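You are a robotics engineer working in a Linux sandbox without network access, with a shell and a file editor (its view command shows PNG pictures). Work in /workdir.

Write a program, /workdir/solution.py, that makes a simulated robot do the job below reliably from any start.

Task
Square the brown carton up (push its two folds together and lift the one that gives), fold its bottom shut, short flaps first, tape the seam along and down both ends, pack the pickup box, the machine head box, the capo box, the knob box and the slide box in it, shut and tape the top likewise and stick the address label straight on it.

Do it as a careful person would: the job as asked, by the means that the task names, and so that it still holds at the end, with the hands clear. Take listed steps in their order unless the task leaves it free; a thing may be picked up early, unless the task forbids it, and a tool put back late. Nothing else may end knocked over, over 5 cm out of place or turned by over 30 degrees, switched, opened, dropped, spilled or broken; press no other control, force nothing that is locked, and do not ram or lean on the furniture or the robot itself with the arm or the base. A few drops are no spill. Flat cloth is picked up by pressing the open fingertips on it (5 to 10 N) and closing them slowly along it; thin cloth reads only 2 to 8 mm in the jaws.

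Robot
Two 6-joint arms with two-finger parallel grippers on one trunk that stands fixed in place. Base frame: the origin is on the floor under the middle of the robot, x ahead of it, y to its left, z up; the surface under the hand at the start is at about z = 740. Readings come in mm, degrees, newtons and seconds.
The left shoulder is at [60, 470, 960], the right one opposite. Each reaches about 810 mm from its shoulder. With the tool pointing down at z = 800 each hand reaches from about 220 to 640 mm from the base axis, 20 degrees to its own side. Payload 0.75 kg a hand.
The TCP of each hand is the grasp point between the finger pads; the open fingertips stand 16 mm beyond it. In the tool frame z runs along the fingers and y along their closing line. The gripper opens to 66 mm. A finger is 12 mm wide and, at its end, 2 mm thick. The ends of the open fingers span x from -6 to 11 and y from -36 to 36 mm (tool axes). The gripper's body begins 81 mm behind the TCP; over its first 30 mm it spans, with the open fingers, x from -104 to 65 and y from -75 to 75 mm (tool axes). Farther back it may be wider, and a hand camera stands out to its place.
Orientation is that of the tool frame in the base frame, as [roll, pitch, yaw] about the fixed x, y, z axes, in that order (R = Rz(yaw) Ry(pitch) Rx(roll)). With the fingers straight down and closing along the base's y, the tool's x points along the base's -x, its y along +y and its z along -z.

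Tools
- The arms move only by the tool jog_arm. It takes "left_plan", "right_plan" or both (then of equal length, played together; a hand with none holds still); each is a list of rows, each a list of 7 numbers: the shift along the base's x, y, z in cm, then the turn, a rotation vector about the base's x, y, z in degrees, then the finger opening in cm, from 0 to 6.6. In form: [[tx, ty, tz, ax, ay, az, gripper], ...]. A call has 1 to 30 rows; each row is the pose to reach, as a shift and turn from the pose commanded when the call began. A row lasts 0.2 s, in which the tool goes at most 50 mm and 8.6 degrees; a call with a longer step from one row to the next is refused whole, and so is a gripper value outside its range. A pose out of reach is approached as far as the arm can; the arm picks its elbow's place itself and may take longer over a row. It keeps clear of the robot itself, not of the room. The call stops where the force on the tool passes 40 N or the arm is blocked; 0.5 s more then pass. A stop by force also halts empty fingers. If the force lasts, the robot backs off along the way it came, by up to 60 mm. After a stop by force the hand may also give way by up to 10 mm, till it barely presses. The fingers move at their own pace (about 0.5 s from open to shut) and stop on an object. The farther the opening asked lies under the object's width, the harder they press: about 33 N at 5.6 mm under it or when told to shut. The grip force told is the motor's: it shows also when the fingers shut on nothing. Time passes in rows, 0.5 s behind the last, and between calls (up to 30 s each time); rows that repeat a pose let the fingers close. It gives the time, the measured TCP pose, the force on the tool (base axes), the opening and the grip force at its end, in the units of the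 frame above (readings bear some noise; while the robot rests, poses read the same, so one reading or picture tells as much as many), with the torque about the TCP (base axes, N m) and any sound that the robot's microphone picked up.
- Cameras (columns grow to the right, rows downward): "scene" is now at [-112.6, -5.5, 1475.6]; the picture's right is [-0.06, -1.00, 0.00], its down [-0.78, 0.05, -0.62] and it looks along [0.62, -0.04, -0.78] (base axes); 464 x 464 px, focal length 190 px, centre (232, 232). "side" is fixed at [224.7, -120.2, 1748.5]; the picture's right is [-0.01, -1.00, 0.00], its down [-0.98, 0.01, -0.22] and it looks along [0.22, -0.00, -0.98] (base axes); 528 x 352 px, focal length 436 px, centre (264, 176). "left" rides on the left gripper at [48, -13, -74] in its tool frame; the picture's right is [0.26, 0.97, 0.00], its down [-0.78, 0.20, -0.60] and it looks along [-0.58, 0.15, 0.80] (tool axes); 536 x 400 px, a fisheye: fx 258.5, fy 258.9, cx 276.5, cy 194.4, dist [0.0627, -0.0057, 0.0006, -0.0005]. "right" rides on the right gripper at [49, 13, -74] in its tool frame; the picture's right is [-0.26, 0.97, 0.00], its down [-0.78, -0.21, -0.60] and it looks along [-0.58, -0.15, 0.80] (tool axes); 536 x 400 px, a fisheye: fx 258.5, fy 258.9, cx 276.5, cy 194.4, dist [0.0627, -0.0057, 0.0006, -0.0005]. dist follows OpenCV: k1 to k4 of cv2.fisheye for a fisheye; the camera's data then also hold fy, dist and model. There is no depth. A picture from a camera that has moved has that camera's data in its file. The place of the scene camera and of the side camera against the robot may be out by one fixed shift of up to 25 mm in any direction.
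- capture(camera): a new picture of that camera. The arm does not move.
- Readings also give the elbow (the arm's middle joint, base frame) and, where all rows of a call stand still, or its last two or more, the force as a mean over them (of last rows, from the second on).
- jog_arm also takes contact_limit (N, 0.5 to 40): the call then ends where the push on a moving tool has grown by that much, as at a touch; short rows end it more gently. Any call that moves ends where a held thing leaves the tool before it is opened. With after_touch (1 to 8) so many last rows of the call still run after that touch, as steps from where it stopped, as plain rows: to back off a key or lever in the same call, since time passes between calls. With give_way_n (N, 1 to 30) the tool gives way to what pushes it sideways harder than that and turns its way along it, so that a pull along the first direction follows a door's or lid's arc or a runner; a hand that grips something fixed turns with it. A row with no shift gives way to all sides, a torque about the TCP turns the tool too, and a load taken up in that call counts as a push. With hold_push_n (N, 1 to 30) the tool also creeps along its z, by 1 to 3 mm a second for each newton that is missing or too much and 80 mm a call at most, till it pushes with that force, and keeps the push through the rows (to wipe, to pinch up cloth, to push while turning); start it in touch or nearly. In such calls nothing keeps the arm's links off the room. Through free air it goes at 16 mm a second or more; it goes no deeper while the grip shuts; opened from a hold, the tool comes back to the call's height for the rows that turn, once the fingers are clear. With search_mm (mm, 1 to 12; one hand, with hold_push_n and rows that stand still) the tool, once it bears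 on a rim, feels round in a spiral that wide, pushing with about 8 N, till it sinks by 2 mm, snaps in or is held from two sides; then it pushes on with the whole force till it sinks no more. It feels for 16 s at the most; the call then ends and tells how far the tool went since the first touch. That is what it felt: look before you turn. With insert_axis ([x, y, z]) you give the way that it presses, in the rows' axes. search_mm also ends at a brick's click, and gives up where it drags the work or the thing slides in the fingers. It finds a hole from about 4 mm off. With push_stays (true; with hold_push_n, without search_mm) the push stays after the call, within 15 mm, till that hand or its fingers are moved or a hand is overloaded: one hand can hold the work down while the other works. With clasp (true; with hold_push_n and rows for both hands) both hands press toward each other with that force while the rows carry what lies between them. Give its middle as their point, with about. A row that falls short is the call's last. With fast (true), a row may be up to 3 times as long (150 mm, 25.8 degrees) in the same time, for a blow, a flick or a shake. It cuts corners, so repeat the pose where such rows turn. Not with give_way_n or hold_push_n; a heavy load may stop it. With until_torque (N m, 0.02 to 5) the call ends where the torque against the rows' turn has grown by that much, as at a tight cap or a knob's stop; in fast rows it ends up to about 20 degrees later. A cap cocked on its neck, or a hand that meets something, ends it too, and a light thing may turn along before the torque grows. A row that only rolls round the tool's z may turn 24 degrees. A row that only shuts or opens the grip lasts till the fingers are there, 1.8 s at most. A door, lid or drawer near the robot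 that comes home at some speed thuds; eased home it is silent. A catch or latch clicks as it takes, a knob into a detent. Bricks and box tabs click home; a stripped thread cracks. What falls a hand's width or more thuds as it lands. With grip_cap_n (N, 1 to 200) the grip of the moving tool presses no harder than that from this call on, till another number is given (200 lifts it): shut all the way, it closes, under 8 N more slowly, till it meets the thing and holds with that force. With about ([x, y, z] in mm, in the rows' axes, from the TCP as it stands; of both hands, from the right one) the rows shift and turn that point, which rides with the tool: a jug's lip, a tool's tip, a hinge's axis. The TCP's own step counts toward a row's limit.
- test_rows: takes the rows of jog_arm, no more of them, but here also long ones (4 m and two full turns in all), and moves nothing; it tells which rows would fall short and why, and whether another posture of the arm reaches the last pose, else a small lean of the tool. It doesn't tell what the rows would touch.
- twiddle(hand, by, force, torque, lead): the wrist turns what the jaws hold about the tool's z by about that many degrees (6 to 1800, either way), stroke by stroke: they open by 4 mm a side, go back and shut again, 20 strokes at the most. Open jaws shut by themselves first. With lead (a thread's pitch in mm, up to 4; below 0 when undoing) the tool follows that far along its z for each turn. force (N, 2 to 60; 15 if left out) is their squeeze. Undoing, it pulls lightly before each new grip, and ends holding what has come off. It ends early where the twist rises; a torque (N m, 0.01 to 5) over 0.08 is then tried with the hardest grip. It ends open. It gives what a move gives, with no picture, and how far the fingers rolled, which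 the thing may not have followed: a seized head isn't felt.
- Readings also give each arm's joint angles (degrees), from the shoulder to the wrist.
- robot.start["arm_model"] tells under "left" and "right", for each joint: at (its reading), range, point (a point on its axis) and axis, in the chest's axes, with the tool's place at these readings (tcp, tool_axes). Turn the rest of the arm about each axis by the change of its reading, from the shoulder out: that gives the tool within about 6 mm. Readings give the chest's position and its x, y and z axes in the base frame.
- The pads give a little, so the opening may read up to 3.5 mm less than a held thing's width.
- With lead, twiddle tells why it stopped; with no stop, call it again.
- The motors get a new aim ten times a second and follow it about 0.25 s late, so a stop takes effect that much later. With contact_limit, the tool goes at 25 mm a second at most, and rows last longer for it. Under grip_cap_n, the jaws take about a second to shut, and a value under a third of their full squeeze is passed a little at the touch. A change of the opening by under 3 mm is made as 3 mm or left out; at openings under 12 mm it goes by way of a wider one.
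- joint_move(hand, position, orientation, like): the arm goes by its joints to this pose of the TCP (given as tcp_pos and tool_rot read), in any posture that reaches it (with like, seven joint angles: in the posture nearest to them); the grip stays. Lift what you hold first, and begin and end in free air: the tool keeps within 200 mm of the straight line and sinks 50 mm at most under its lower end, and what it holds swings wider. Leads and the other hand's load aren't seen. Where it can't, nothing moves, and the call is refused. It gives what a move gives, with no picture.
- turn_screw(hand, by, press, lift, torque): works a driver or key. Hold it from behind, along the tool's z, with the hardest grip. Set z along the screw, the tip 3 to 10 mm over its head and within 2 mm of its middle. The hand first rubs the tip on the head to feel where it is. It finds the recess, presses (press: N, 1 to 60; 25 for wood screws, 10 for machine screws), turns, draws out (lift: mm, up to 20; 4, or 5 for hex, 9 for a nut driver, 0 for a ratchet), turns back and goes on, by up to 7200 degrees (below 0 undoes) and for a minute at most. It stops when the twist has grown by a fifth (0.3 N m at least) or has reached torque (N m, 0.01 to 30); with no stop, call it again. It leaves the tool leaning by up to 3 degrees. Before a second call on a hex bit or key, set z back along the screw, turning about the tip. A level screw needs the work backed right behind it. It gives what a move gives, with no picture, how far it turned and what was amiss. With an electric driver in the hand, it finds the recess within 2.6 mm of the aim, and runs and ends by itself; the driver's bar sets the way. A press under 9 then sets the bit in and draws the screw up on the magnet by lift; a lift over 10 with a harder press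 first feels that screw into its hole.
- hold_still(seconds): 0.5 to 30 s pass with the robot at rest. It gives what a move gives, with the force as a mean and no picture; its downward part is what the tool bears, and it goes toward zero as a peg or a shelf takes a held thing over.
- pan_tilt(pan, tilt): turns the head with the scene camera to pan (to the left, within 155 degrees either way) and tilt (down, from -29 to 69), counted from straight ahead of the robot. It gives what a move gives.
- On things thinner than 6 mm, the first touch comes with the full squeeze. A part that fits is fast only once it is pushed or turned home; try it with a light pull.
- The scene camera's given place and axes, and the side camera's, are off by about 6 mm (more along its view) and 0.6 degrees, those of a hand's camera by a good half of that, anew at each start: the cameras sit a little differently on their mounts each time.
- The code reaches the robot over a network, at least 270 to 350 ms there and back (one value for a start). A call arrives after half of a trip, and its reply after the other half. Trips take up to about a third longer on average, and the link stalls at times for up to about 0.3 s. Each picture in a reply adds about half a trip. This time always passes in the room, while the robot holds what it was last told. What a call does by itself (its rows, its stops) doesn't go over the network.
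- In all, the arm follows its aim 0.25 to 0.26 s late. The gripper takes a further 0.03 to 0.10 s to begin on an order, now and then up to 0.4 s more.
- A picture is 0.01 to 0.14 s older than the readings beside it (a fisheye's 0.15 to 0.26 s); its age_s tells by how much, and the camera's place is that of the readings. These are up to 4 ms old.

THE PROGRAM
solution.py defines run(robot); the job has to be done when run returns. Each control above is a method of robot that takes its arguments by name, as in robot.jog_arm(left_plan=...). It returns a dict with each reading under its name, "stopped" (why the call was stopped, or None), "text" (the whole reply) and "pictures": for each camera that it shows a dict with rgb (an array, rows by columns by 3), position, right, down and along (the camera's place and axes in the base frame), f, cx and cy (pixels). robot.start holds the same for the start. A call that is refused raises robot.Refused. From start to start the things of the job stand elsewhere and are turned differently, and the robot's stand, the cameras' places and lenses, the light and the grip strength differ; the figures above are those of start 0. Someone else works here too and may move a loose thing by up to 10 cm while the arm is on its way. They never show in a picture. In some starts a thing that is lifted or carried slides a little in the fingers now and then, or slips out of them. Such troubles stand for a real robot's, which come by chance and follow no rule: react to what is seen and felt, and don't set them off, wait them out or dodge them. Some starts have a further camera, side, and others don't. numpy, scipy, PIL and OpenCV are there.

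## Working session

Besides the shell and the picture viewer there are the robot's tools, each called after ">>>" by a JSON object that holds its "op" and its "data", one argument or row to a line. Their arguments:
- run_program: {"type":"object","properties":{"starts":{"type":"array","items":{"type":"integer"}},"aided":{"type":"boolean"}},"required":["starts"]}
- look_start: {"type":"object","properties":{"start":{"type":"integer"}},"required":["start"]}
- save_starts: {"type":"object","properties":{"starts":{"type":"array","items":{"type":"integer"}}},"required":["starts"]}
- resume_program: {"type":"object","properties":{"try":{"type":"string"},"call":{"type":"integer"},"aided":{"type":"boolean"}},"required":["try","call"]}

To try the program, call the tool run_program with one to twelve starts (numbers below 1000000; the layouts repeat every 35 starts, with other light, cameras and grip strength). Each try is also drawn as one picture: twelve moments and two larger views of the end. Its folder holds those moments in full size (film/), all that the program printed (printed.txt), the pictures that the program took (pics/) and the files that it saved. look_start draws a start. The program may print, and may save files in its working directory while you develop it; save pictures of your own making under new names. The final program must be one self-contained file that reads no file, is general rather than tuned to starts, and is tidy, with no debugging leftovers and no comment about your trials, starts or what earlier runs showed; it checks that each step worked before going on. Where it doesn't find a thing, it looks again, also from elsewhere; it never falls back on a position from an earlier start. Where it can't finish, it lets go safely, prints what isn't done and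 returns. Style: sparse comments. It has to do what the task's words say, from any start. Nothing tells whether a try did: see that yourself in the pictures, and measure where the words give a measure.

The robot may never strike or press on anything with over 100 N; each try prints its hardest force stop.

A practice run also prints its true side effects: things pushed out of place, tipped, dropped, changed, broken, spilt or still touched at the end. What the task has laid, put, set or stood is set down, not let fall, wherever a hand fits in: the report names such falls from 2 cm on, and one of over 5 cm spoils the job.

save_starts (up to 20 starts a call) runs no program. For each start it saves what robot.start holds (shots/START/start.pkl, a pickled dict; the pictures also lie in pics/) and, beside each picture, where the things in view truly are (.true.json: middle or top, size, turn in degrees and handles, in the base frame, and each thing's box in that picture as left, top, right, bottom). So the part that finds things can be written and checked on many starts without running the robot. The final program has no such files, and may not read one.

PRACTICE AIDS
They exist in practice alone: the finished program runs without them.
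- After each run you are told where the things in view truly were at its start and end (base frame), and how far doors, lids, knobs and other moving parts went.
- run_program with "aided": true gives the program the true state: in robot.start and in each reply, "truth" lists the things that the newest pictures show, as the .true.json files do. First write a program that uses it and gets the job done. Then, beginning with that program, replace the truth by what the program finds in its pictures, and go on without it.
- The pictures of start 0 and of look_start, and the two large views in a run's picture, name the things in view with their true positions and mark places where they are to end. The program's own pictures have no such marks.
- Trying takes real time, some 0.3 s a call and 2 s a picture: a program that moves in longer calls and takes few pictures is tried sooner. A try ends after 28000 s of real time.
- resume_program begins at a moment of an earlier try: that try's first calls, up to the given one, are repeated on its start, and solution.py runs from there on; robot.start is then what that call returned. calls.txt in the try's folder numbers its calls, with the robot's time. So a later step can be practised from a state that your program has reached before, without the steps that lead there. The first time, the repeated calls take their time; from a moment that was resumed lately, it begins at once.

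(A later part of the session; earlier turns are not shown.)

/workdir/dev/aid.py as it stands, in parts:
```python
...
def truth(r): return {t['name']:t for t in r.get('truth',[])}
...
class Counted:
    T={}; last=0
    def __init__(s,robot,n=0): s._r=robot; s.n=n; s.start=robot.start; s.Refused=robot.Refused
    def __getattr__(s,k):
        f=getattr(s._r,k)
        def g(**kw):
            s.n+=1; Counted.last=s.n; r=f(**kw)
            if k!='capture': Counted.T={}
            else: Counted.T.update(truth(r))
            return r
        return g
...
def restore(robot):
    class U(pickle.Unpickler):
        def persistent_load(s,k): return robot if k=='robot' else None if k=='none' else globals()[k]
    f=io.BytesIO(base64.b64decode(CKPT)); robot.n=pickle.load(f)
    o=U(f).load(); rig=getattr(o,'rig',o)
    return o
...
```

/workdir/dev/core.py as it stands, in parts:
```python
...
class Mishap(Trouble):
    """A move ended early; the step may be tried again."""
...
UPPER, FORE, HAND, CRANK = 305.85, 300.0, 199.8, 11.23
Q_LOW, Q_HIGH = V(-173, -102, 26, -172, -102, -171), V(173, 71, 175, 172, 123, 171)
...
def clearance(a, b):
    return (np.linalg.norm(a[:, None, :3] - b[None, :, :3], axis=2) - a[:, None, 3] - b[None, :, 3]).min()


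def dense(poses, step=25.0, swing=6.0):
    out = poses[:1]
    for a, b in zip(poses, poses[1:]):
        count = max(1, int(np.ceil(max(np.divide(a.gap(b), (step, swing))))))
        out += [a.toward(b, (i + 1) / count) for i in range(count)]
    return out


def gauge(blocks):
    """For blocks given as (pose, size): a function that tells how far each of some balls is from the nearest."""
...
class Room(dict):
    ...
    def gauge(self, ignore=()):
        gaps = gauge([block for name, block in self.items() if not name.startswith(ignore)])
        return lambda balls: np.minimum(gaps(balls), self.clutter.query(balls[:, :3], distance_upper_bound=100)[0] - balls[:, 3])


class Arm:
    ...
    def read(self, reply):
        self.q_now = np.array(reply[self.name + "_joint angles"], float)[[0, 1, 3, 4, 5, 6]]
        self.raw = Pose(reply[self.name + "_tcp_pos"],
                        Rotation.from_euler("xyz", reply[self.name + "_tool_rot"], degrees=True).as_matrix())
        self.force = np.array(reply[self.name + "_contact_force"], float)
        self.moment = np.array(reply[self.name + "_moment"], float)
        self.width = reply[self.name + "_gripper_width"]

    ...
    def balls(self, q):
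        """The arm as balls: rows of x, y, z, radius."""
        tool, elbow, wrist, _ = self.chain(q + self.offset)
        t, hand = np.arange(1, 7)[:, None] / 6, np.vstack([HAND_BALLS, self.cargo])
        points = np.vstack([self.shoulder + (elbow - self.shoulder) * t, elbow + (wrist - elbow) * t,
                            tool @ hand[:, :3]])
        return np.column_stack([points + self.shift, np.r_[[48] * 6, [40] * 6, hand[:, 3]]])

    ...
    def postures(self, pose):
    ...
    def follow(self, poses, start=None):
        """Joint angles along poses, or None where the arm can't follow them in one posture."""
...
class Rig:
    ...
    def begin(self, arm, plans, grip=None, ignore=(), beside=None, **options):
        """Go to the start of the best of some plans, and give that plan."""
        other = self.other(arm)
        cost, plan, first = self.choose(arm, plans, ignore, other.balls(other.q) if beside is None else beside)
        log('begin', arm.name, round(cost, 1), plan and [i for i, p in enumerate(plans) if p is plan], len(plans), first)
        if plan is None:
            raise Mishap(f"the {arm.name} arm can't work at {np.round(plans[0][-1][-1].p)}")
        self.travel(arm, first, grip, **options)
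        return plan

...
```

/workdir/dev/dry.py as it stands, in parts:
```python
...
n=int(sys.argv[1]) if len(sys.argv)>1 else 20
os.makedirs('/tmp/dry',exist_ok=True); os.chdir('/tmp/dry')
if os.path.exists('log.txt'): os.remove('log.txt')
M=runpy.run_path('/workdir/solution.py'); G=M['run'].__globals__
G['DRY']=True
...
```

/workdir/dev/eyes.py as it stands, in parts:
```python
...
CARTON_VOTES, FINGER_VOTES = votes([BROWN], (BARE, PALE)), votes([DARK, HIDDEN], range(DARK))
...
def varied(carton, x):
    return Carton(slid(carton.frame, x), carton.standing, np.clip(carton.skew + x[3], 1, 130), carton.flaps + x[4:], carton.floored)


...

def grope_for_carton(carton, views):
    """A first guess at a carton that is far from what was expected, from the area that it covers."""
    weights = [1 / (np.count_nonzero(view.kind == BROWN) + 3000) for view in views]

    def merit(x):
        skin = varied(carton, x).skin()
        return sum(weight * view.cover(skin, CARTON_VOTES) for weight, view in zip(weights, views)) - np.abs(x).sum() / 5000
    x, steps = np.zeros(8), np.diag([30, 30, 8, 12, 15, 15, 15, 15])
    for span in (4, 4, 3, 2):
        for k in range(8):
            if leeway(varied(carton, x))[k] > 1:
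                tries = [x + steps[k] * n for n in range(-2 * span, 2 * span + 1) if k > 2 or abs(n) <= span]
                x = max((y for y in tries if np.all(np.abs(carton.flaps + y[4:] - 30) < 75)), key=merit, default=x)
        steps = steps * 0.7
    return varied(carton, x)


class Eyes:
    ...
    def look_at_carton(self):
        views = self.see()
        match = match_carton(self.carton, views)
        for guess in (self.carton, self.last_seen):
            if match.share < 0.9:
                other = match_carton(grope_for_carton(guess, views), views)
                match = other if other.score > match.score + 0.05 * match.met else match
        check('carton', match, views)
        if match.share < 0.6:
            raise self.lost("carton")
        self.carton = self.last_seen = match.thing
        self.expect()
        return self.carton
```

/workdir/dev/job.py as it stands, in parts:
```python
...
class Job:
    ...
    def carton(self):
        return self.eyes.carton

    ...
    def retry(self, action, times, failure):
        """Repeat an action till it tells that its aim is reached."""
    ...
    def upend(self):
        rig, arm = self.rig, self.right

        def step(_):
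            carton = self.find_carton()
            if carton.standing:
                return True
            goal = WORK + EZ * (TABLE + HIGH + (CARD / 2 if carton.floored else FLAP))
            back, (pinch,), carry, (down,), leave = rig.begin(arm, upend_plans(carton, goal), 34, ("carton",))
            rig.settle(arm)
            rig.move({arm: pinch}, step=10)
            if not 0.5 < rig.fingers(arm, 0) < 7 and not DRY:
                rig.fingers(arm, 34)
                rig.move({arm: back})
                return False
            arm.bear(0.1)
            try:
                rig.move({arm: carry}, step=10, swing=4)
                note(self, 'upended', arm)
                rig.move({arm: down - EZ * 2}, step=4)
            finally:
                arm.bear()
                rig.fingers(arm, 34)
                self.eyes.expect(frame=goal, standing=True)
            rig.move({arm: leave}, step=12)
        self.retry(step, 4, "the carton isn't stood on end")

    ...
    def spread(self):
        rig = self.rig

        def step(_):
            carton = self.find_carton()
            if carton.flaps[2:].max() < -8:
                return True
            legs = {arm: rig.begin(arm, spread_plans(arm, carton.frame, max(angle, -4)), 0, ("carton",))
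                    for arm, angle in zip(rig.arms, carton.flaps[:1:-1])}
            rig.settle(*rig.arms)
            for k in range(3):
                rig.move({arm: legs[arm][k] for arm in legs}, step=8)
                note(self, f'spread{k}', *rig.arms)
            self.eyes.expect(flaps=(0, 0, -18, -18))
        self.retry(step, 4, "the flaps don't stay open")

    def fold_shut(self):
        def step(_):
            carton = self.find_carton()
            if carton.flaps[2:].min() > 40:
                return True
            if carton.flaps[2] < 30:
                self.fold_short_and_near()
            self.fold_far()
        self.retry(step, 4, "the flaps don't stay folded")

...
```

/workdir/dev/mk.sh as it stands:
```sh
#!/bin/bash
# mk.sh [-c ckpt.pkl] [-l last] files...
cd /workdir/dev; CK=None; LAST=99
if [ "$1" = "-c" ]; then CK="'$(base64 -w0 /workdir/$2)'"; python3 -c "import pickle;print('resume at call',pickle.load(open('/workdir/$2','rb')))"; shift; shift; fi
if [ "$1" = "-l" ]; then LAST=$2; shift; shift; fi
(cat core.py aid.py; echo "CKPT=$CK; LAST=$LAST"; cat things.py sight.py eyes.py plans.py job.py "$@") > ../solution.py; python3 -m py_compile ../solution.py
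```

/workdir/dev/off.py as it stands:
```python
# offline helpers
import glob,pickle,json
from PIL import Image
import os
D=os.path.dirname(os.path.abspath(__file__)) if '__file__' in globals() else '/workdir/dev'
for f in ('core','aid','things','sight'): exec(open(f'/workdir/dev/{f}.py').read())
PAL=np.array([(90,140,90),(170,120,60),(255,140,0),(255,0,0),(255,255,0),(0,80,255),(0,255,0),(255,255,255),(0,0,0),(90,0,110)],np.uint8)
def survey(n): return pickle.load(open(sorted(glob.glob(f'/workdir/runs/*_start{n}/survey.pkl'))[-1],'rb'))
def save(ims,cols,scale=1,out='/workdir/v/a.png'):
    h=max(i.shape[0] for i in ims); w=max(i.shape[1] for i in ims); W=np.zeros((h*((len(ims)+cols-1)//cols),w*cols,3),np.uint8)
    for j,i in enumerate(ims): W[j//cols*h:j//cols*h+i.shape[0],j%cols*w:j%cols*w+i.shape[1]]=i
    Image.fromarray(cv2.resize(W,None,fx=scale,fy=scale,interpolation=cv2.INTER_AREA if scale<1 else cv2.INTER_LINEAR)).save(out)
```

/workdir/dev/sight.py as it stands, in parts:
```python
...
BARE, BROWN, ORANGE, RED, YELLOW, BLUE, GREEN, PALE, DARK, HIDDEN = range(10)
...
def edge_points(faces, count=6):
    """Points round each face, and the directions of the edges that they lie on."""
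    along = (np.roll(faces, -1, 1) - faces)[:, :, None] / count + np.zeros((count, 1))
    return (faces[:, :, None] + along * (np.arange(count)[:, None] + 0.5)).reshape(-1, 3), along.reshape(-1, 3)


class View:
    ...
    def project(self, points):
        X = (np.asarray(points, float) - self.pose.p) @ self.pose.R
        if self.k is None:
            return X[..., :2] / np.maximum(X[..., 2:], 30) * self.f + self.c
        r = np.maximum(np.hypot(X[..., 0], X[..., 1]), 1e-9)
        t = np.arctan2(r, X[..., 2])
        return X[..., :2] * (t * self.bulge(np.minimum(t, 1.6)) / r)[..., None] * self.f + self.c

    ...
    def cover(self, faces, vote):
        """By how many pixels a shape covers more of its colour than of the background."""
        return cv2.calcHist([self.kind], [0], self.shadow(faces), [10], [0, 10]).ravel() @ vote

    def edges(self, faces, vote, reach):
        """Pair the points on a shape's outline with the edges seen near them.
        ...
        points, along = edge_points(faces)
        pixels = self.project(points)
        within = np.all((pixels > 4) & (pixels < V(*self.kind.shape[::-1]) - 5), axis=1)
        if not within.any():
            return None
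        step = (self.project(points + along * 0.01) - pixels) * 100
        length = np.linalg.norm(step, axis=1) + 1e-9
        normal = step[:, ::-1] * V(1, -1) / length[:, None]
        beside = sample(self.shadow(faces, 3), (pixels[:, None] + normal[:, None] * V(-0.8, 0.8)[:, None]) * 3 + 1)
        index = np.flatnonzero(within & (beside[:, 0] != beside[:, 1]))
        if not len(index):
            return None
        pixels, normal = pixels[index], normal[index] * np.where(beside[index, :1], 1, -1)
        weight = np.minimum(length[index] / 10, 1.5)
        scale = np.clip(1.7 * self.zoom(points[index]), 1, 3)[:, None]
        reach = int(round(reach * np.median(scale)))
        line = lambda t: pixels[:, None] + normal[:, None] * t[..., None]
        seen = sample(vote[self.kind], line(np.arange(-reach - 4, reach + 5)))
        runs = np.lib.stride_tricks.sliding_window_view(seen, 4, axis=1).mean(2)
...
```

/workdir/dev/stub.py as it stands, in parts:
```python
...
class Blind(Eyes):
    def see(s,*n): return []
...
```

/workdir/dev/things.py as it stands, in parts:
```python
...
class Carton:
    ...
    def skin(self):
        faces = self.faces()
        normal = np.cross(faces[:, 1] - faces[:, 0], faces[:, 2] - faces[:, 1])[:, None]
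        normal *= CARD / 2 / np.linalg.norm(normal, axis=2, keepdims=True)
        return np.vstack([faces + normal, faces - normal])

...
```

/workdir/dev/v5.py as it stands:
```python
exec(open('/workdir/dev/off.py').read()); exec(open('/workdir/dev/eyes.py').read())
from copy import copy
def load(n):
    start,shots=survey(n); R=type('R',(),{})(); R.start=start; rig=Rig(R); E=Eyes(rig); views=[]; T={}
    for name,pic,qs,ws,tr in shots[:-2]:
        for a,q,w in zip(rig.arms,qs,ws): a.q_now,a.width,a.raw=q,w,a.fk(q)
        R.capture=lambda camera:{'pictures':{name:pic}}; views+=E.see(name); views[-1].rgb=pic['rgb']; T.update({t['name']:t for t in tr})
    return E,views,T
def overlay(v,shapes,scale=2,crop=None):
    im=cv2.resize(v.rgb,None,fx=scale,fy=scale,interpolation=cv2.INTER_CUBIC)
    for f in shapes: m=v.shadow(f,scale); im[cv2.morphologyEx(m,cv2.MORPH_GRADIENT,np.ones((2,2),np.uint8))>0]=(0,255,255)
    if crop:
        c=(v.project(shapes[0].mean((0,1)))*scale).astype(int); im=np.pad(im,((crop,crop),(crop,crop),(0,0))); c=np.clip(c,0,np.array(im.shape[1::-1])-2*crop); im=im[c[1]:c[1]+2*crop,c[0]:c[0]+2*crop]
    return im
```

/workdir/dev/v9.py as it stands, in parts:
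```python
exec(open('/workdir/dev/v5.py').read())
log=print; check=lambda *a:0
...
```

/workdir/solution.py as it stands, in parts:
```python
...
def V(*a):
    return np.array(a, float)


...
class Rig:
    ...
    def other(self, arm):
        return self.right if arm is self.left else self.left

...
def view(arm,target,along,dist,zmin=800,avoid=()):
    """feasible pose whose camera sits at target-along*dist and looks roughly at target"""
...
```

```bash
cd /workdir; grep "see\|=====\|MISH\|stock\|STOP" runs/072_start20/log.txt | sed -E 's/ +/ /g; s/\[ /[/g; s/\.([] ])/\1/g' | grep -v "see [a-z ]* box" | cut -c1-200
```

```text
===== 0 find the things t 0.0 call 0
stock 0.98 [(568, 32), (89, 14), (261, 46), (447, 0), (367, 3), (434, 0), (340, 13)]
===== 1 make room t 151.1 call 55
 see carton #200 242/7 [373.3 -158.4 740 ] -72 L skew 2(2.0) flaps [0 -0 0 -0]([None, -0.0, None, 0.0]) err[-4.6 -3 ] -0.3
 see carton #212 341/1 [432.1 -76.9 740 ] -88 L skew 3(2.0) flaps [-0 -0 -0 -0]([0.0, 0.0, 0.1, None]) err[-3.8 -3.5] -0.3
===== 2 square the carton up t 392.8 call 212
 see carton #216 345/0 [432 -77 740] -88 L skew 3(2.0) flaps [-0 -0 -0 -0]([0.0, 0.0, 0.1, None]) err[-3.9 -3.5] -0.3
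 see carton #224 283/0 [432.1 -77 740 ] -88 L skew 2(2.0) flaps [-0 -0 0 -0]([0.0, 0.0, 0.1, None]) err[-3.9 -3.5] -0.2
 see carton #239 230/16 [427.9 -74 740 ] -93 L skew 28(27.4) flaps [-0 -0 -0 -0]([0.0, 0.0, 0.5, 0.0]) err[-3 -4.6] -0.4
 see carton #247 209/21 [427.8 -73.5 740 ] -93 L skew 27(27.4) flaps [-0 -0 -0 -0]([0.0, 0.0, 0.5, None]) err[-3.1 -4.2] -0.2
 see carton #264 186/9 [429.9 -75.3 740 ] -92 L skew 90(91.1) flaps [1 1 -2 -1]([0.0, 0.0, 0.5, 0.0]) err[-4.1 -3.8] 0.2
STOP stopped in row 4 (right hand): the held thing left the tool; the commanded pose is now the measured one []
 see carton #278 219/26 [437.7 -79.1 740 ] -97 L skew 83(83.6) flaps [50 -1 -3 -7]([45.4, 0.0, -3.3, -0.1])
===== 3 stand it bottom up t 517.0 call 278
 see carton #282 222/30 [437.8 -78.9 740 ] -98 L skew 83(83.6) flaps [50 -2 -3 -6]([45.4, 0.0, -3.3, -0.1])
 see carton #299 137/11 [378 -179.7 922 ] -52 S skew 84(83.1) flaps [52 0 -5 2]([45.1, 0.0, -3.8, 0.0]) err[-4.7 -4.4] 0.1
===== 4 fold the bottom shut t 556.2 call 299
 see carton #303 136/11 [378.1 -179.8 922 ] -52 S skew 84(83.1) flaps [53 0 -4 2]([45.1, 0.0, -3.8, 0.0]) err[-4.6 -4.5] 0.0
 see carton #317 70/3 [377.8 -181 922 ] -51 S skew 88(87.9) flaps [90 92 -2 3]([86.8, 94.9, -1.4, -0.0]) err[-4 -2.8] -0.9
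 see carton #325 116/43 [376.8 -180.8 922 ] -53 S skew 89(89.0) flaps [90 87 86 1]([90.0, 90.0, 90.3, 0.9]) err[-6 -3.8] -0.7
 see carton #336 126/12 [378.2 -187.5 922 ] -54 S skew 87(87.6) flaps [90 90 54 46]([88.8, 88.7, 52.9, 45.5]) err[-6.1 -4.3] -0.3
===== 5 tape the bottom t 637.9 call 336
 see gun #339 54/5 [578 -497.9 769 ] 7 
 see gun #347 93/5 [578.6 -498.7 769 ] 8 err[-5.4 -3.7 0 ] 0.7 
 see gun #352 105/5 [578 -499.1 769 ] 8 err[-6 -4.1 0 ] 0.8 
 see gun #361 49/32 [522.9 -388.2 1081.4] 124 err[-8.1 -7.2 -3.6] -2.8 [4 1.2]
 see carton #365 112/9 [378.3 -187.7 922 ] -54 S skew 87(87.6) flaps [90 85 54 47]([88.8, 88.7, 52.9, 45.5]) err[-6 -4.5] -0.4
 see carton #371 85/2 [377.2 -188.1 922 ] -55 S skew 87(87.6) flaps [90 91 91 91]([89.7, 89.7, 90.0, 90.0]) err[-6.1 -4 ] -0.8
 see carton #389 85/8 [376 -184 922] -53 S skew 87(87.6) flaps [89 91 85 90]([90.0, 90.0, 90.3, 90.1]) err[-5.2 -4.1] -0.0
 see gun #411 54/14 [572.5 -499.1 874.8] 8 err[-5.5 -4.1 -1.2] 0.9 [2.7 1.4]
===== 6 turn it on its side t 792.6 call 418
 see carton #424 133/15 [375.3 -183.1 922 ] -54 S skew 87(87.6) flaps [87 91 86 87]([90.0, 90.0, 90.2, 90.3]) err[-5.9 -3.2] -0.6
 see carton #438 176/62 [437.9 -147.8 740 ] -77 L skew 87(87.6) flaps [-0 5 -3 1]([-0.0, 0.4, 1.1, None]) err[-4.4 -9.2] -0.8
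 see carton #454 185/78 [457.6 -174.8 740 ] -68 L skew 87(87.6) flaps [-2 4 -3 1]([-0.0, 0.4, 1.1, 0.4])
===== 7 stand it upright t 873.7 call 454
 see carton #458 198/69 [456.2 -170.4 740 ] -67 L skew 87(87.6) flaps [-1 3 -4 -0]([-0.0, 0.4, 1.1, 0.4])
 see carton #473 120/32 [377.5 -182.8 842.6] -52 S skew 87(87.6) flaps [2 -2 -2 1]([-0.0, 0.4, 0.4, -0.1]) err[-7.8 -0.8] 0.1
===== 8 spread the flaps t 910.3 call 473
 see carton #477 129/30 [377 -181.9 842.6] -52 S skew 87(87.6) flaps [2 -3 -1 1]([-0.0, 0.4, 0.4, -0.1]) err[-8.3 0 ] -0.2
 see carton #491 130/38 [369.6 -184 842.6] -54 S skew 87(87.6) flaps [3 -3 -16 -18]([-0.0, 0.4, -15.5, -17.5]) err[-8.6 0 ] 0.4
===== 9 pack the boxes t 940.6 call 491
 see carton #550 103/20 [370.4 -183.2 842.6] -53 S skew 87(None) flaps [2 -4 -16 -17]([-0.0, 0.4, -15.5, -17.5]) err[-7.8 0.8] 0.6
 see carton #659 93/18 [372.2 -181.8 842.6] -54 S skew 87(87.6) flaps [0 -2 -14 -16]([-0.0, 0.4, -15.2, -17.5]) err[-6.9 0.2] 0.8
 see carton #733 106/21 [372.2 -181.3 842.6] -55 S skew 87(87.6) flaps [4 -4 -16 -17]([-0.0, 0.4, -15.2, -17.5]) err[-7 0.8] 0.3
 see carton #804 96/16 [372.1 -182.3 842.6] -54 S skew 87(87.6) flaps [4 -3 -17 -16]([-0.0, 0.4, -15.2, -17.5]) err[-7.1 -0.3] 0.6
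 see carton #869 107/27 [371.3 -181.7 842.6] -54 S skew 87(None) flaps [3 -2 -10 -18]([-0.0, 0.4, -15.2, -17.5]) err[-7.8 0.3] 1.2
===== 10 fold the top shut t 1502.3 call 876
 see carton #881 147/41 [370.5 -181.3 842.6] -55 S skew 87(87.6) flaps [3 -4 -16 -17]([-0.0, 0.4, -15.2, -17.5]) err[-8.6 0.7] 0.4
 see carton #895 87/26 [368.3 -183.5 842.6] -52 S skew 87(87.6) flaps [11 61 -14 -23]([93.3, 96.9, None, -17.5]) err[-9.9 -4.6] 2.0
MISHAP a short flap has sprung up
 see carton #904 132/60 [371.1 -183.2 842.6] -52 S skew 87(87.6) flaps [12 60 -17 -21]([55.2, 57.5, -15.2, -17.5]) err[-7.1 -4.3] 2.3
 see carton #917 93/18 [368.1 -184.3 842.6] -51 S skew 87(87.6) flaps [13 62 -14 -20]([91.8, 96.4, None, -17.5]) err[-12.1 -5.4] 2.2
MISHAP a short flap has sprung up
 see carton #926 139/63 [370.9 -183.1 842.6] -51 S skew 87(87.6) flaps [12 60 -16 -23]([55.2, 57.5, -15.2, -17.5]) err[-7.3 -4.2] 2.1
 see carton #940 91/17 [369.3 -182.9 842.6] -51 S skew 87(87.6) flaps [12 61 -14 -22]([93.4, 95.7, None, -17.4]) err[-10.9 -4.9] 2.4
MISHAP a short flap has sprung up
 see carton #949 141/35 [372 -181.4 842.6] -51 S skew 87(87.6) flaps [59 42 -16 -20]([55.3, 57.5, -15.2, -17.4]) err[-8.2 -3.5] 2.1
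 see carton #964 82/19 [370.5 -180.1 842.6] -51 S skew 87(87.6) flaps [90 89 -14 -19]([93.4, 95.7, None, -17.4]) err[-10.8 -3.2] 1.3
 see carton #972 96/18 [372 -182.3 842.6] -49 S skew 87(87.6) flaps [87 87 91 -22]([90.0, 90.4, 90.3, -17.4]) err[-9.3 -6.4] 3.1
```

```bash
cd /workdir/dev; python3 - <<'EOF'
a=open('aid.py').read()
a=a.replace('''            if k!='capture': Counted.T={}
            else: Counted.T.update(truth(r))''','''            if k!='capture': Counted.T={}; Counted.R={q:v for q,v in r.items() if q.startswith(('left','right'))}
            else:
                Counted.T.update(truth(r))
                with open('looks.pkl','ab') as o: pickle.dump((s.n,kw['camera'],Counted.R,r.get('truth')),o)''').replace("T={}; last=0","T={}; last=0; R=None")
open('aid.py','w').write(a)
EOF
cat > rp.py <<'EOF'
# replay helpers: J=job_of(run,ck); views=looks(J,run,n)
exec(open('/workdir/dev/v5.py').read()); exec(open('/workdir/dev/plans.py').read()); exec(open('/workdir/dev/job.py').read())
log=print; check=lambda *a:0
class Fake: start=None; Refused=Exception
def rd(run): return sorted(glob.glob(f'/workdir/runs/{run}*'))[-1]
def job_of(run,ck):
    global CKPT
    CKPT=base64.b64encode(open(f'{rd(run)}/ck_{ck}.pkl','rb').read()); return restore(Fake())
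def picture(run,n,cam):
    f=f'{rd(run)}/pics/{n:03d}_{cam}'; p=json.load(open(f+'.json')); p['rgb']=np.array(Image.open(f+'.png').convert('RGB')); return p
def all_looks(run):
    L={}
    if os.path.exists(rd(run)+'/looks.pkl'):
        with open(rd(run)+'/looks.pkl','rb') as f, suppress(EOFError):
            while 1: x=pickle.load(f); L[x[0]]=x
    return L
def looks(J,run,n,count=None):
    L=all_looks(run); views=[]; ks=[n]
    while glob.glob(f'{rd(run)}/pics/{ks[0]-1:03d}_*.png') and len(ks)<(count or len(J.eyes.fixed)+2): ks.insert(0,ks[0]-1)
    for k in ks:
        cam=os.path.basename(glob.glob(f'{rd(run)}/pics/{k:03d}_*.png')[0])[4:-4]; p=picture(run,k,cam)
        if k in L and L[k][2]:
            for a in J.rig.arms: a.read(L[k][2])
        J.rig.robot.capture=lambda camera:{'pictures':{cam:p}}; v,=J.eyes.see(cam); v.rgb=p['rgb']; views.append(v)
    return views
def marks(v,faces,vote,scale=2,crop=230,kinds=False):
    e=v.edges(faces,vote,3); rgb=v.rgb
    if kinds: v.rgb=PAL[v.kind]
    im=overlay(v,[faces],scale,crop); v.rgb=rgb
    if e:
        gap=((v.project(edge_points(faces)[0][e[0]])-e[2])*e[1]).sum(1); print(v.name,'met',round(e[3][np.abs(gap)<1.8].sum()),'far',round(e[3][np.abs(gap)>=1.8].sum()),'belied',round(e[4]))
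    return im
EOF
cat > v8.py <<'EOF'
exec(open('/workdir/dev/rp.py').read())
J=job_of('072',9); vs=looks(J,'072',491); c=J.eyes.carton
ims=[marks(v,c.skin(),CARTON_VOTES,4 if v.k is None else 2.0.__int__(),210) for v in vs]
J=job_of('072',7); vs=looks(J,'072',454); c=J.eyes.carton
ims+=[marks(v,c.skin(),CARTON_VOTES,3 if v.k is None else 2,210) for v in vs]
save(ims,4,0.85)
EOF
python3 v8.py
```

```text
Traceback (most recent call last):
  File "/workdir/dev/v8.py", line 2, in <module>
    J=job_of('072',9); vs=looks(J,'072',491); c=J.eyes.carton
                          ~~~~~^^^^^^^^^^^^^
  File "<string>", line 21, in looks
IndexError: list index out of range
```

View /workdir/v/a.png

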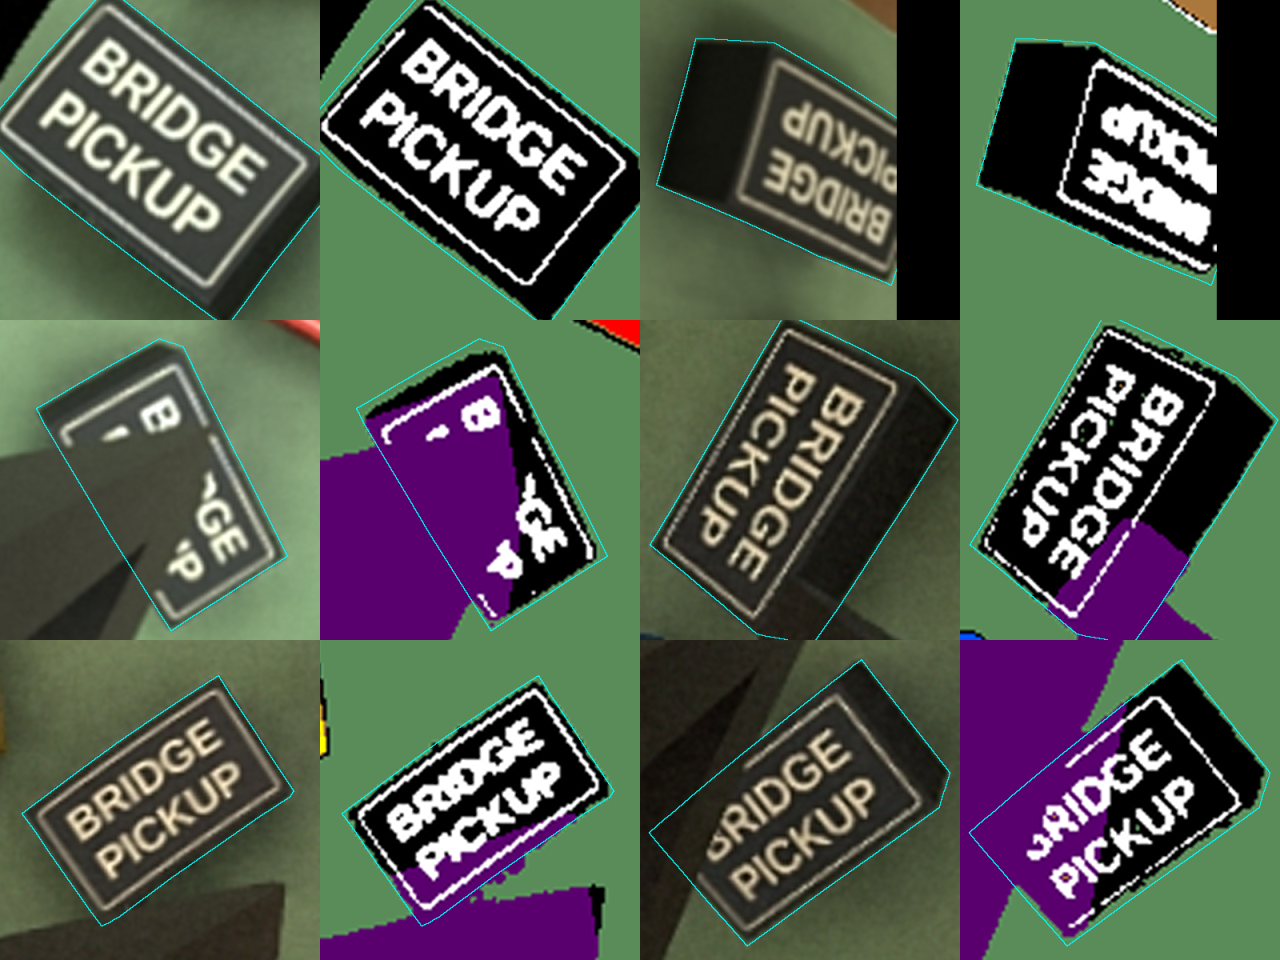

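```bash
cd /workdir/runs/072_start20; ls pics | wc -l; ls pics | grep png | tail -3; ls pics | grep "^4[5-9].*png" | tr '\n' ' '; sed -n '488,492p' calls.txt | cut -c1-200; du -sh . ; df -h /workdir | tail -1
```

```text
816
993_left.png
994_right.png
999_scene.png
451_scene.png 452_side.png 453_left.png 454_right.png 465_scene.png 466_side.png 467_left.png 468_right.png 481_scene.png 482_side.png 483_left.png 484_right.png 485_scene.png 486_side.png 487_left.png 488_right.png 488 941.4 s capture
489 941.9 s capture
490 942.4 s capture
491 943.8 s capture
492 944.3 s capture
132M	.
/dev/vda        252G  2.5G   79G   4% /
```

```bash
cd /workdir/dev; python3 - <<'EOF'
r=open('rp.py').read()
a=r.index('def picture('); b=r.index('def all_looks')
r=r[:a]+'''def index(run):
    ns=[int(l.split()[0]) for l in open(rd(run)+'/calls.txt') if l.split()[-1]=='capture']
    fs=sorted((f[:-4] for f in glob.glob(rd(run)+'/pics/*.png') if not os.path.basename(f).startswith('000')),key=lambda f:int(os.path.basename(f).split('_')[0]))
    return dict(zip(ns[::-1],fs[::-1]))
def picture(f):
    p=json.load(open(f+'.json')); p['rgb']=np.array(Image.open(f+'.png').convert('RGB')); return p
'''+r[b:]
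r=r.replace("views=[]; ks=[n]","views=[]; ks=[n]; I=index(run)").replace("while glob.glob(f'{rd(run)}/pics/{ks[0]-1:03d}_*.png') and","while ks[0]-1 in I and").replace("cam=os.path.basename(glob.glob(f'{rd(run)}/pics/{k:03d}_*.png')[0])[4:-4]; p=picture(run,k,cam)","cam=I[k].split('_')[-1]; p=picture(I[k])")
open('rp.py','w').write(r)
EOF
python3 v8.py
```

```text
side met 23 far 5 belied 4
left met 41 far 4 belied 2
right met 29 far 3 belied 13
scene met 46 far 1 belied 1
side met 38 far 15 belied 8
left met 53 far 13 belied 6
right met 39 far 20 belied 10
scene met 53 far 6 belied 1
```

View /workdir/v/a.png

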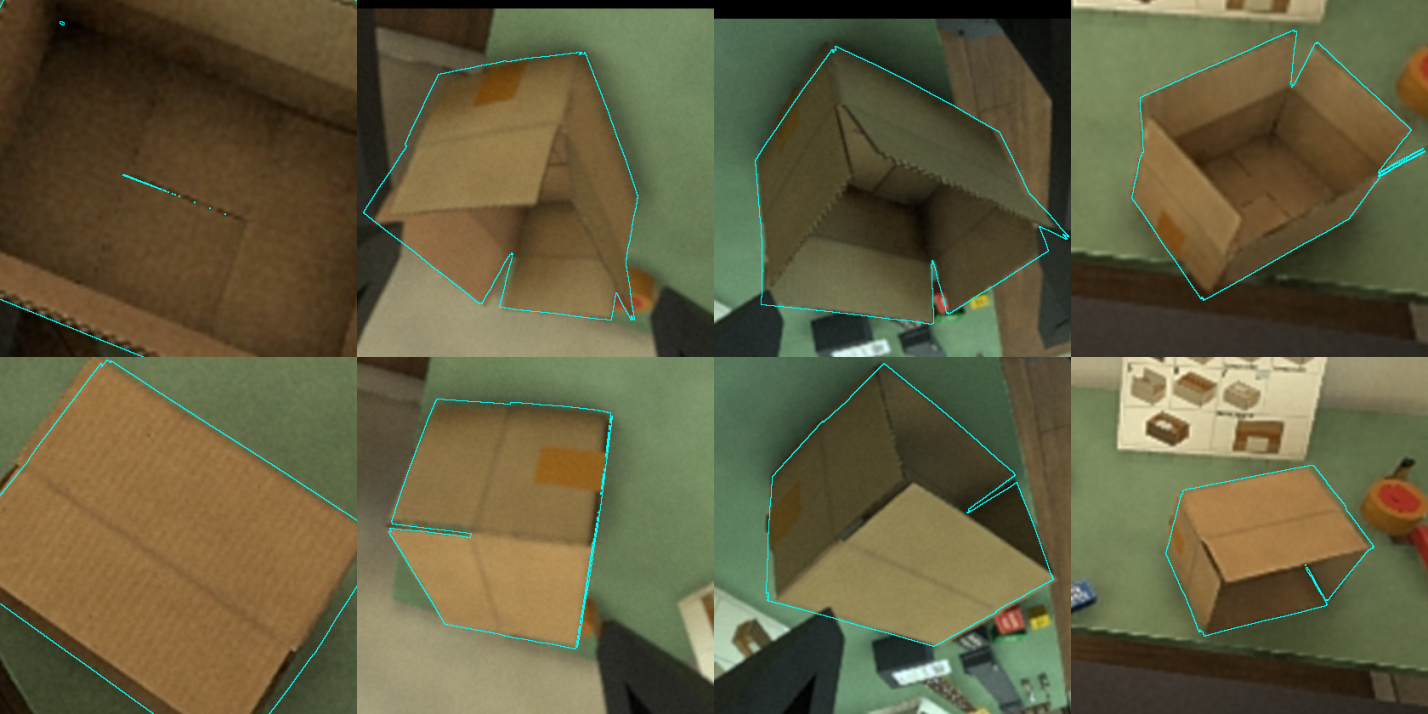

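```bash
cd /workdir/dev; python3 - <<'EOF'
s=open('sight.py').read()
s=s.replace('''normal[:, None] * V(-0.8, 0.8)[:, None]) * 3 + 1)
        index = np.flatnonzero(within & (beside[:, 0] != beside[:, 1]))
''','''normal[:, None] * V(-0.8, -3.5, 0.8, 3.5)[:, None]) * 3 + 1)
        beside = beside.reshape(-1, 2, 2).any(2)
        index = np.flatnonzero(within & (beside[:, 0] != beside[:, 1]))
''')
open('sight.py','w').write(s)
e=open('eyes.py').read()
e=e.replace('''def grope_for_carton(carton, views):
    """A first guess at a carton that is far from what was expected, from the area that it covers."""
    weights = [1 / (np.count_nonzero(view.kind == BROWN) + 3000) for view in views]

    def merit(x):
        skin = varied(carton, x).skin()
        return sum(weight * view.cover(skin, CARTON_VOTES) for weight, view in zip(weights, views)) - np.abs(x).sum() / 5000
''','''def brown_covered(carton, views):
    skin = carton.skin()
    return sum(view.cover(skin, CARTON_VOTES) / (np.count_nonzero(view.kind == BROWN) + 3000) for view in views)


def grope_for_carton(carton, views):
    """A first guess at a carton that is far from what was expected."""
    merit = lambda x: brown_covered(varied(carton, x), views) - np.abs(x).sum() / 5000
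''')
e=e.replace('''                match = other if other.score > match.score + 0.05 * match.met else match
''','''                gain = brown_covered(other.thing, views) - brown_covered(match.thing, views)
                log('    alt', round(gain, 3), round(other.share, 2), round(match.share, 2))
                match = other if gain > 0.015 and other.share > match.share - 0.03 else match
''')
open('eyes.py','w').write(e)
j=open('job.py').read()
j=j.replace('self.retry(step, 4, "the flaps don\'t stay folded")','self.retry(step, 6, "the flaps don\'t stay folded")').replace('self.retry(step, 4, "the carton isn\'t','self.retry(step, 6, "the carton isn\'t').replace('self.retry(step, 4, "the flaps don\'t stay open")','self.retry(step, 5, "the flaps don\'t stay open")')
open('job.py','w').write(j)
d=open('dry.py').read()
d=d.replace("os.makedirs('/tmp/dry',exist_ok=True); os.chdir('/tmp/dry')","D=f'/tmp/dry/{n}'; os.makedirs(D,exist_ok=True); os.chdir(D)").replace("/workdir/solution.py","/tmp/dry/solution.py")
open('dry.py','w').write(d)
EOF
sed -i 's/; python3 -m py_compile ..\/solution.py/; python3 -m py_compile ..\/solution.py; cp ..\/solution.py \/tmp\/dry\//' mk.sh
cat > da.sh <<'EOF'
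#!/bin/bash
# dry-run many layouts, two at a time
cd /workdir/dev; export OMP_NUM_THREADS=1 OPENBLAS_NUM_THREADS=1
echo ${@:-$(seq 0 34)} | tr ' ' '\n' | xargs -P2 -I{} sh -c 'python3 dry.py {} > /tmp/dry/{}.out 2>&1; echo {} $(grep -c relocate /tmp/dry/{}/log.txt) $(grep -c "arms close" /tmp/dry/{}.out) $(grep "trying again" /tmp/dry/{}.out | sort | uniq -c | cut -c1-90) $(tail -1 /tmp/dry/{}.out | sed "s/<run_path>.//" | cut -c1-100)'
EOF
chmod +x da.sh; ./mk.sh stub.py; time ./da.sh 0 1 2 3 4 5 6 7 8 9 10 11 12 13 14 15 16 17
```

```text
0 10 2 dry ok, clock 1314
1 9 2 dry ok, clock 1275
3 0 0 Trouble: there is no place to open the carton
2 6 2 dry ok, clock 1181
5 11 2 dry ok, clock 1290
4 8 2 dry ok, clock 1215
6 6 0 8 trying again: the left arm can't work at [384. 43. 769.] Trouble: the carton doesn't square up
7 9 2 dry ok, clock 1243
9 1 0 Trouble: the left arm finds no free way
8 6 0 Trouble: the slide box is out of reach
10 6 0 8 trying again: the left arm can't work at [380. 58. 769.] Trouble: the carton doesn't square up
11 9 2 dry ok, clock 1307
12 0 0 8 trying again: the left arm can't work at [404. 73. 769.] Trouble: the carton doesn't square up
13 9 2 dry ok, clock 1287
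14 6 0 Trouble: the slide box is out of reach
16 0 0 Trouble: there is no place to open the carton
15 4 0 8 trying again: the left arm can't work at [410. 43. 769.] Trouble: the carton doesn't square up
17 9 2 dry ok, clock 1253
real	3m23.748s
user	6m39.294s
sys	0m0.907s
```

```bash
cd /workdir/dev; cat >> aid.py <<'EOF'
def explain(rig,arm,plans,ignore=(),beside=None):
    out=[]
    for plan in plans:
        poses=dense(sum(plan,[])); rs=[]
        for first in arm.postures(poses[0]):
            path=arm.follow(poses,first)
            if path is None:
                k=next(i for i in range(len(poses)) if arm.follow(poses[:i+1],first) is None); rs.append((-50,f'follow{k}/{len(poses)}'+('far' if np.linalg.norm(poses[k].p-poses[k].R[:,2]*HAND-arm.shoulder)>603 else ''))); continue
            Q=np.array(path); B=[arm.balls(q) for q in path]; A=np.vstack(B); g={n:gauge([b])(A).min() for n,b in rig.room.items() if not n.startswith(ignore)}
            g['clutter']=(rig.room.clutter.query(A[:,:3])[0]-A[:,3]).min(); g['elbow']=min(map(arm.elbow_room,B)); S=np.minimum(Q-Q_LOW,Q_HIGH-Q).min(0); g[f'q{S.argmin()}']=S.min()-8; g['jerk']=21-np.abs(np.diff(Q,axis=0)).max(initial=0)
            if beside is not None: g['arm']=clearance(A,beside)+10
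            k=min(g,key=g.get); rs.append((g[k],f'{k}{g[k]:.0f}'))
        out.append(max(rs,default=(-99,'far' if np.linalg.norm(poses[0].p-poses[0].R[:,2]*HAND-arm.shoulder)>603 else 'limits')))
    return ' '.join(dict.fromkeys(s for _,s in sorted(out,reverse=True)))[:200]
EOF
python3 - <<'EOF'
c=open('core.py').read()
c=c.replace("""        if plan is None:
            raise Mishap(f"the {arm.name} arm can't work""","""        if plan is None:
            log('WHY', explain(self, arm, plans, ignore, other.balls(other.q) if beside is None else beside))
            raise Mishap(f"the {arm.name} arm can't work""")
open('core.py','w').write(c)
EOF
./mk.sh stub.py; ./da.sh 6 10 12 15 9 >/dev/null; for n in 6 10 12 15; do echo == $n; grep "flat spot\|WHY" /tmp/dry/$n/log.txt | head -2; done; tail -5 /tmp/dry/9/log.txt; grep File /tmp/dry/9.out | tail -7; cat /tmp/dry/0.out; grep "relocate\|=====" /tmp/dry/8/log.txt | tail -9
```

```text
== 6
flat spot 49.75141114239536 [ 498.  -316.9  740. ] -78.0 [ 390. -115.  740.] -88.0
WHY slide box-9 pickup box-11 slide box-13 pickup box-20 follow8/11
== 10
flat spot 46.05697068786098 [ 443.9 -292.7  740. ] -87.0 [ 390. -100.  740.] -88.0
WHY pickup box-10 pickup box-24 follow8/11
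== 12
flat spot 26.16679552285678 [ 385.6 -117.7  740. ] -71.0 [410. -85. 740.] -88.0
WHY slide box-11 capo box-12 slide box-15 slide box-18 jerk-21
== 15
flat spot 32.794729214892406 [ 502. -230.  740.] -90.0 [ 410. -115.  740.] -90.0
WHY pickup box-11 machine head box-16 machine head box-18 jerk-18
flat spot 40.07226153724956 [ 496.  -271.8  740. ] -91.0 [ 390. -130.  740.] -91.0
in the way ['slide box', 'pickup box', 'knob box', 'capo box'] [('knob box', array([507., -63., 754.]), -145), ('slide box', array([606., -99., 756.]), 149)]
relocate pickup box left [430. -12. 759.] [375. 255. 759.] 0.0
begin right 2.4 [0] 20 [ -22.8   -8.3   99.3   32.1  102.6 -103.7]
begin left 3.3 [0] 1 [ 49.5  51.3  47.4   9.4  70.6 -41.8]
  File "/tmp/dry/solution.py", line 1740, in <genexpr>
  File "/tmp/dry/solution.py", line 1709, in relocate
  File "/tmp/dry/solution.py", line 1683, in carry
  File "/tmp/dry/solution.py", line 1642, in pick
  File "/tmp/dry/solution.py", line 501, in begin
  File "/tmp/dry/solution.py", line 459, in travel
  File "/tmp/dry/solution.py", line 453, in route
arms close 11 right [ 412.5 -153.8  832.4]
arms close 7 right [ 354.5 -128.   853.2]
dry ok, clock 1314
===== 5 tape the bottom t 311.7 call 93
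===== 6 turn it on its side t 443.4999999999989 call 137
===== 7 stand it upright t 497.69999999999857 call 149
===== 8 spread the flaps t 524.7999999999984 call 158
===== 9 pack the boxes t 553.099999999998 call 165
relocate pickup box left [341. 294. 759.] [300.  15. 759.] 90.0
relocate machine head box left [438. 252. 756.] [300.  15. 756.] 90.0
relocate capo box left [375.  194.9 753. ] [300.   0. 753.] 90.0
relocate knob box left [405.1 345.  754. ] [300.  15. 754.] 0.0
```

```bash
cd /workdir/dev; cat > dbg.py <<'EOF'
# run dry.py n, then on failure exec a snippet with the failing frames' locals
import sys,traceback
code=sys.argv[2]; sys.argv=sys.argv[:2]; NS={}
try: exec(open('/workdir/dev/dry.py').read(),NS)
except Exception as e:
    L=dict(NS['G']); tb=e.__traceback__
    while tb:
        if 'solution' in tb.tb_frame.f_code.co_filename: L.update(tb.tb_frame.f_locals)
        tb=tb.tb_next
    print('FAILED',e); exec(code,L)
EOF
export OMP_NUM_THREADS=1; for n in 3 16; do python3 dbg.py $n "
print(now.p,now.yaw,job.eyes.label.p,job.eyes.label.yaw,job.eyes.gun.p)
for s in (place(390,-115,740,-88),place(410,-150,740,-88),place(390,-190,740,-80)):
    print(s.p,gaps(np.column_stack([s@edge,np.zeros(len(edge))])).min().round(),[explain(job.rig,a,p,ignore)[:40] for a,p in ((job.left,stop_plans(s)),(job.right,prise_plans(s,44)),(job.left,crease_plans(s)),(job.right,upend_plans(Carton(s,skew=86),WORK+EZ*922)))])
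"; done; python3 dbg.py 9 "print(arm.q,goal,ends,job.eyes.boxes[name].p,name,job.right.aim.p)"; for n in 8 14; do python3 dbg.py $n "
b=job.eyes.boxes[name]; print(b.p,b.yaw,job.eyes.label.p)
for h in job.pickable(name,job.left): print((b@h).R[:,2].round(2),h.p.round(),end='; ')
print([(s.p[:2],round(s.yaw)) for s in islice(job.spots(name,V(295,5)),0,400,40)])"; done
```

```text
FAILED there is no place to open the carton
[ 428. -295.  740.] -90.0 [527.  24. 815.] -3.0000000000000004 [ 540. -560.  769.]
[ 390. -115.  740.] -5.0 ['jerk6 feeder1 feeder-4 jerk-4 feeder-7 f', 'jerk18 gun handle17', 'jerk15 stand15 stand13 stand9 stand3 sta', 'q27 q26 jerk-4 stand-9 jerk-22 follow8/2']
[ 410. -150.  740.] -5.0 ['jerk-1 feeder-6 feeder-7 feeder-9 feeder', 'gun handle-4 gun handle-5 gun handle-6', 'jerk15 stand15 stand14 jerk14 stand9 sta', 'q27 jerk7 q26 jerk2 jerk-6 stand-9 elbow']
[ 390. -190.  740.] 12.0 ['q17 q14 jerk1 jerk0 feeder-4 jerk-5 feed', 'gun handle-35 gun handle-38 gun handle-4', 'stand8 stand-2 stand-7 stand-14 stand-15', 'q27 q26 jerk5 stand-9 follow6/27 follow2']
FAILED there is no place to open the carton
[ 361.3 -279.7  740. ] -58.00000000000001 [537.  40. 815.] 17.000000000000004 [ 540. -560.  769.]
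[ 390. -115.  740.] -5.0 ['jerk6 feeder-1 feeder-3 jerk-4 feeder-5 ', 'jerk18 gun handle17', 'jerk15 stand15 stand13 stand9 stand3 sta', 'q27 q26 jerk-4 stand-9 jerk-22 follow8/2']
[ 410. -150.  740.] 1.0 ['jerk-1 feeder-2 feeder-7 feeder-10 jerk-', 'gun handle-4 gun handle-5 gun handle-6', 'jerk15 stand15 stand14 jerk14 stand9 sta', 'q27 jerk7 q26 jerk2 jerk-6 stand-9 elbow']
[ 390. -190.  740.] 13.0 ['q17 feeder4 q14 jerk1 jerk0 feeder-2 jer', 'gun handle-35 gun handle-38 gun handle-4', 'stand8 stand-2 stand-7 stand-14 stand-15', 'q27 q26 jerk5 stand-9 follow6/27 follow2']
FAILED the left arm finds no free way
[ 63.4  43.1  20.6   0.  117.3  63.3] [ 49.5  51.3  47.4   9.4  70.6 -41.8] [(array([ 63.4,  43.1,  20.6,   0. , 117.3,  63.3]), np.float64(111.72433429953935)), (array([ 49.5,  51.3,  47.4,   9.4,  70.6, -41.8]), np.float64(67.21911347156083))] [430. -12. 759.] pickup box [ 348.2 -478.9 1096.1]
FAILED the slide box is out of reach
[591. 120. 756.] 82.0 [547. 245. 815.]
[(array([300.,   0.]), 90), (array([315., -15.]), 30), (array([330.,  30.]), 180), (array([285.,  60.]), 90), (array([330.,  60.]), 60), (array([345.,  60.]), 120), (array([300.,  90.]), 90), (array([375.,  45.]), 0), (array([375.,  60.]), 120), (array([315., 105.]), -120)]
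FAILED the slide box is out of reach
[616.  55. 756.] 135.0 [557. 184. 815.]
[(array([300.,   0.]), 90), (array([315., -15.]), 30), (array([330.,  30.]), 180), (array([285.,  60.]), 90), (array([330.,  60.]), 60), (array([345.,  60.]), 120), (array([300.,  90.]), 90), (array([375.,  45.]), 0), (array([375.,  60.]), 120), (array([315., 105.]), -120)]
```

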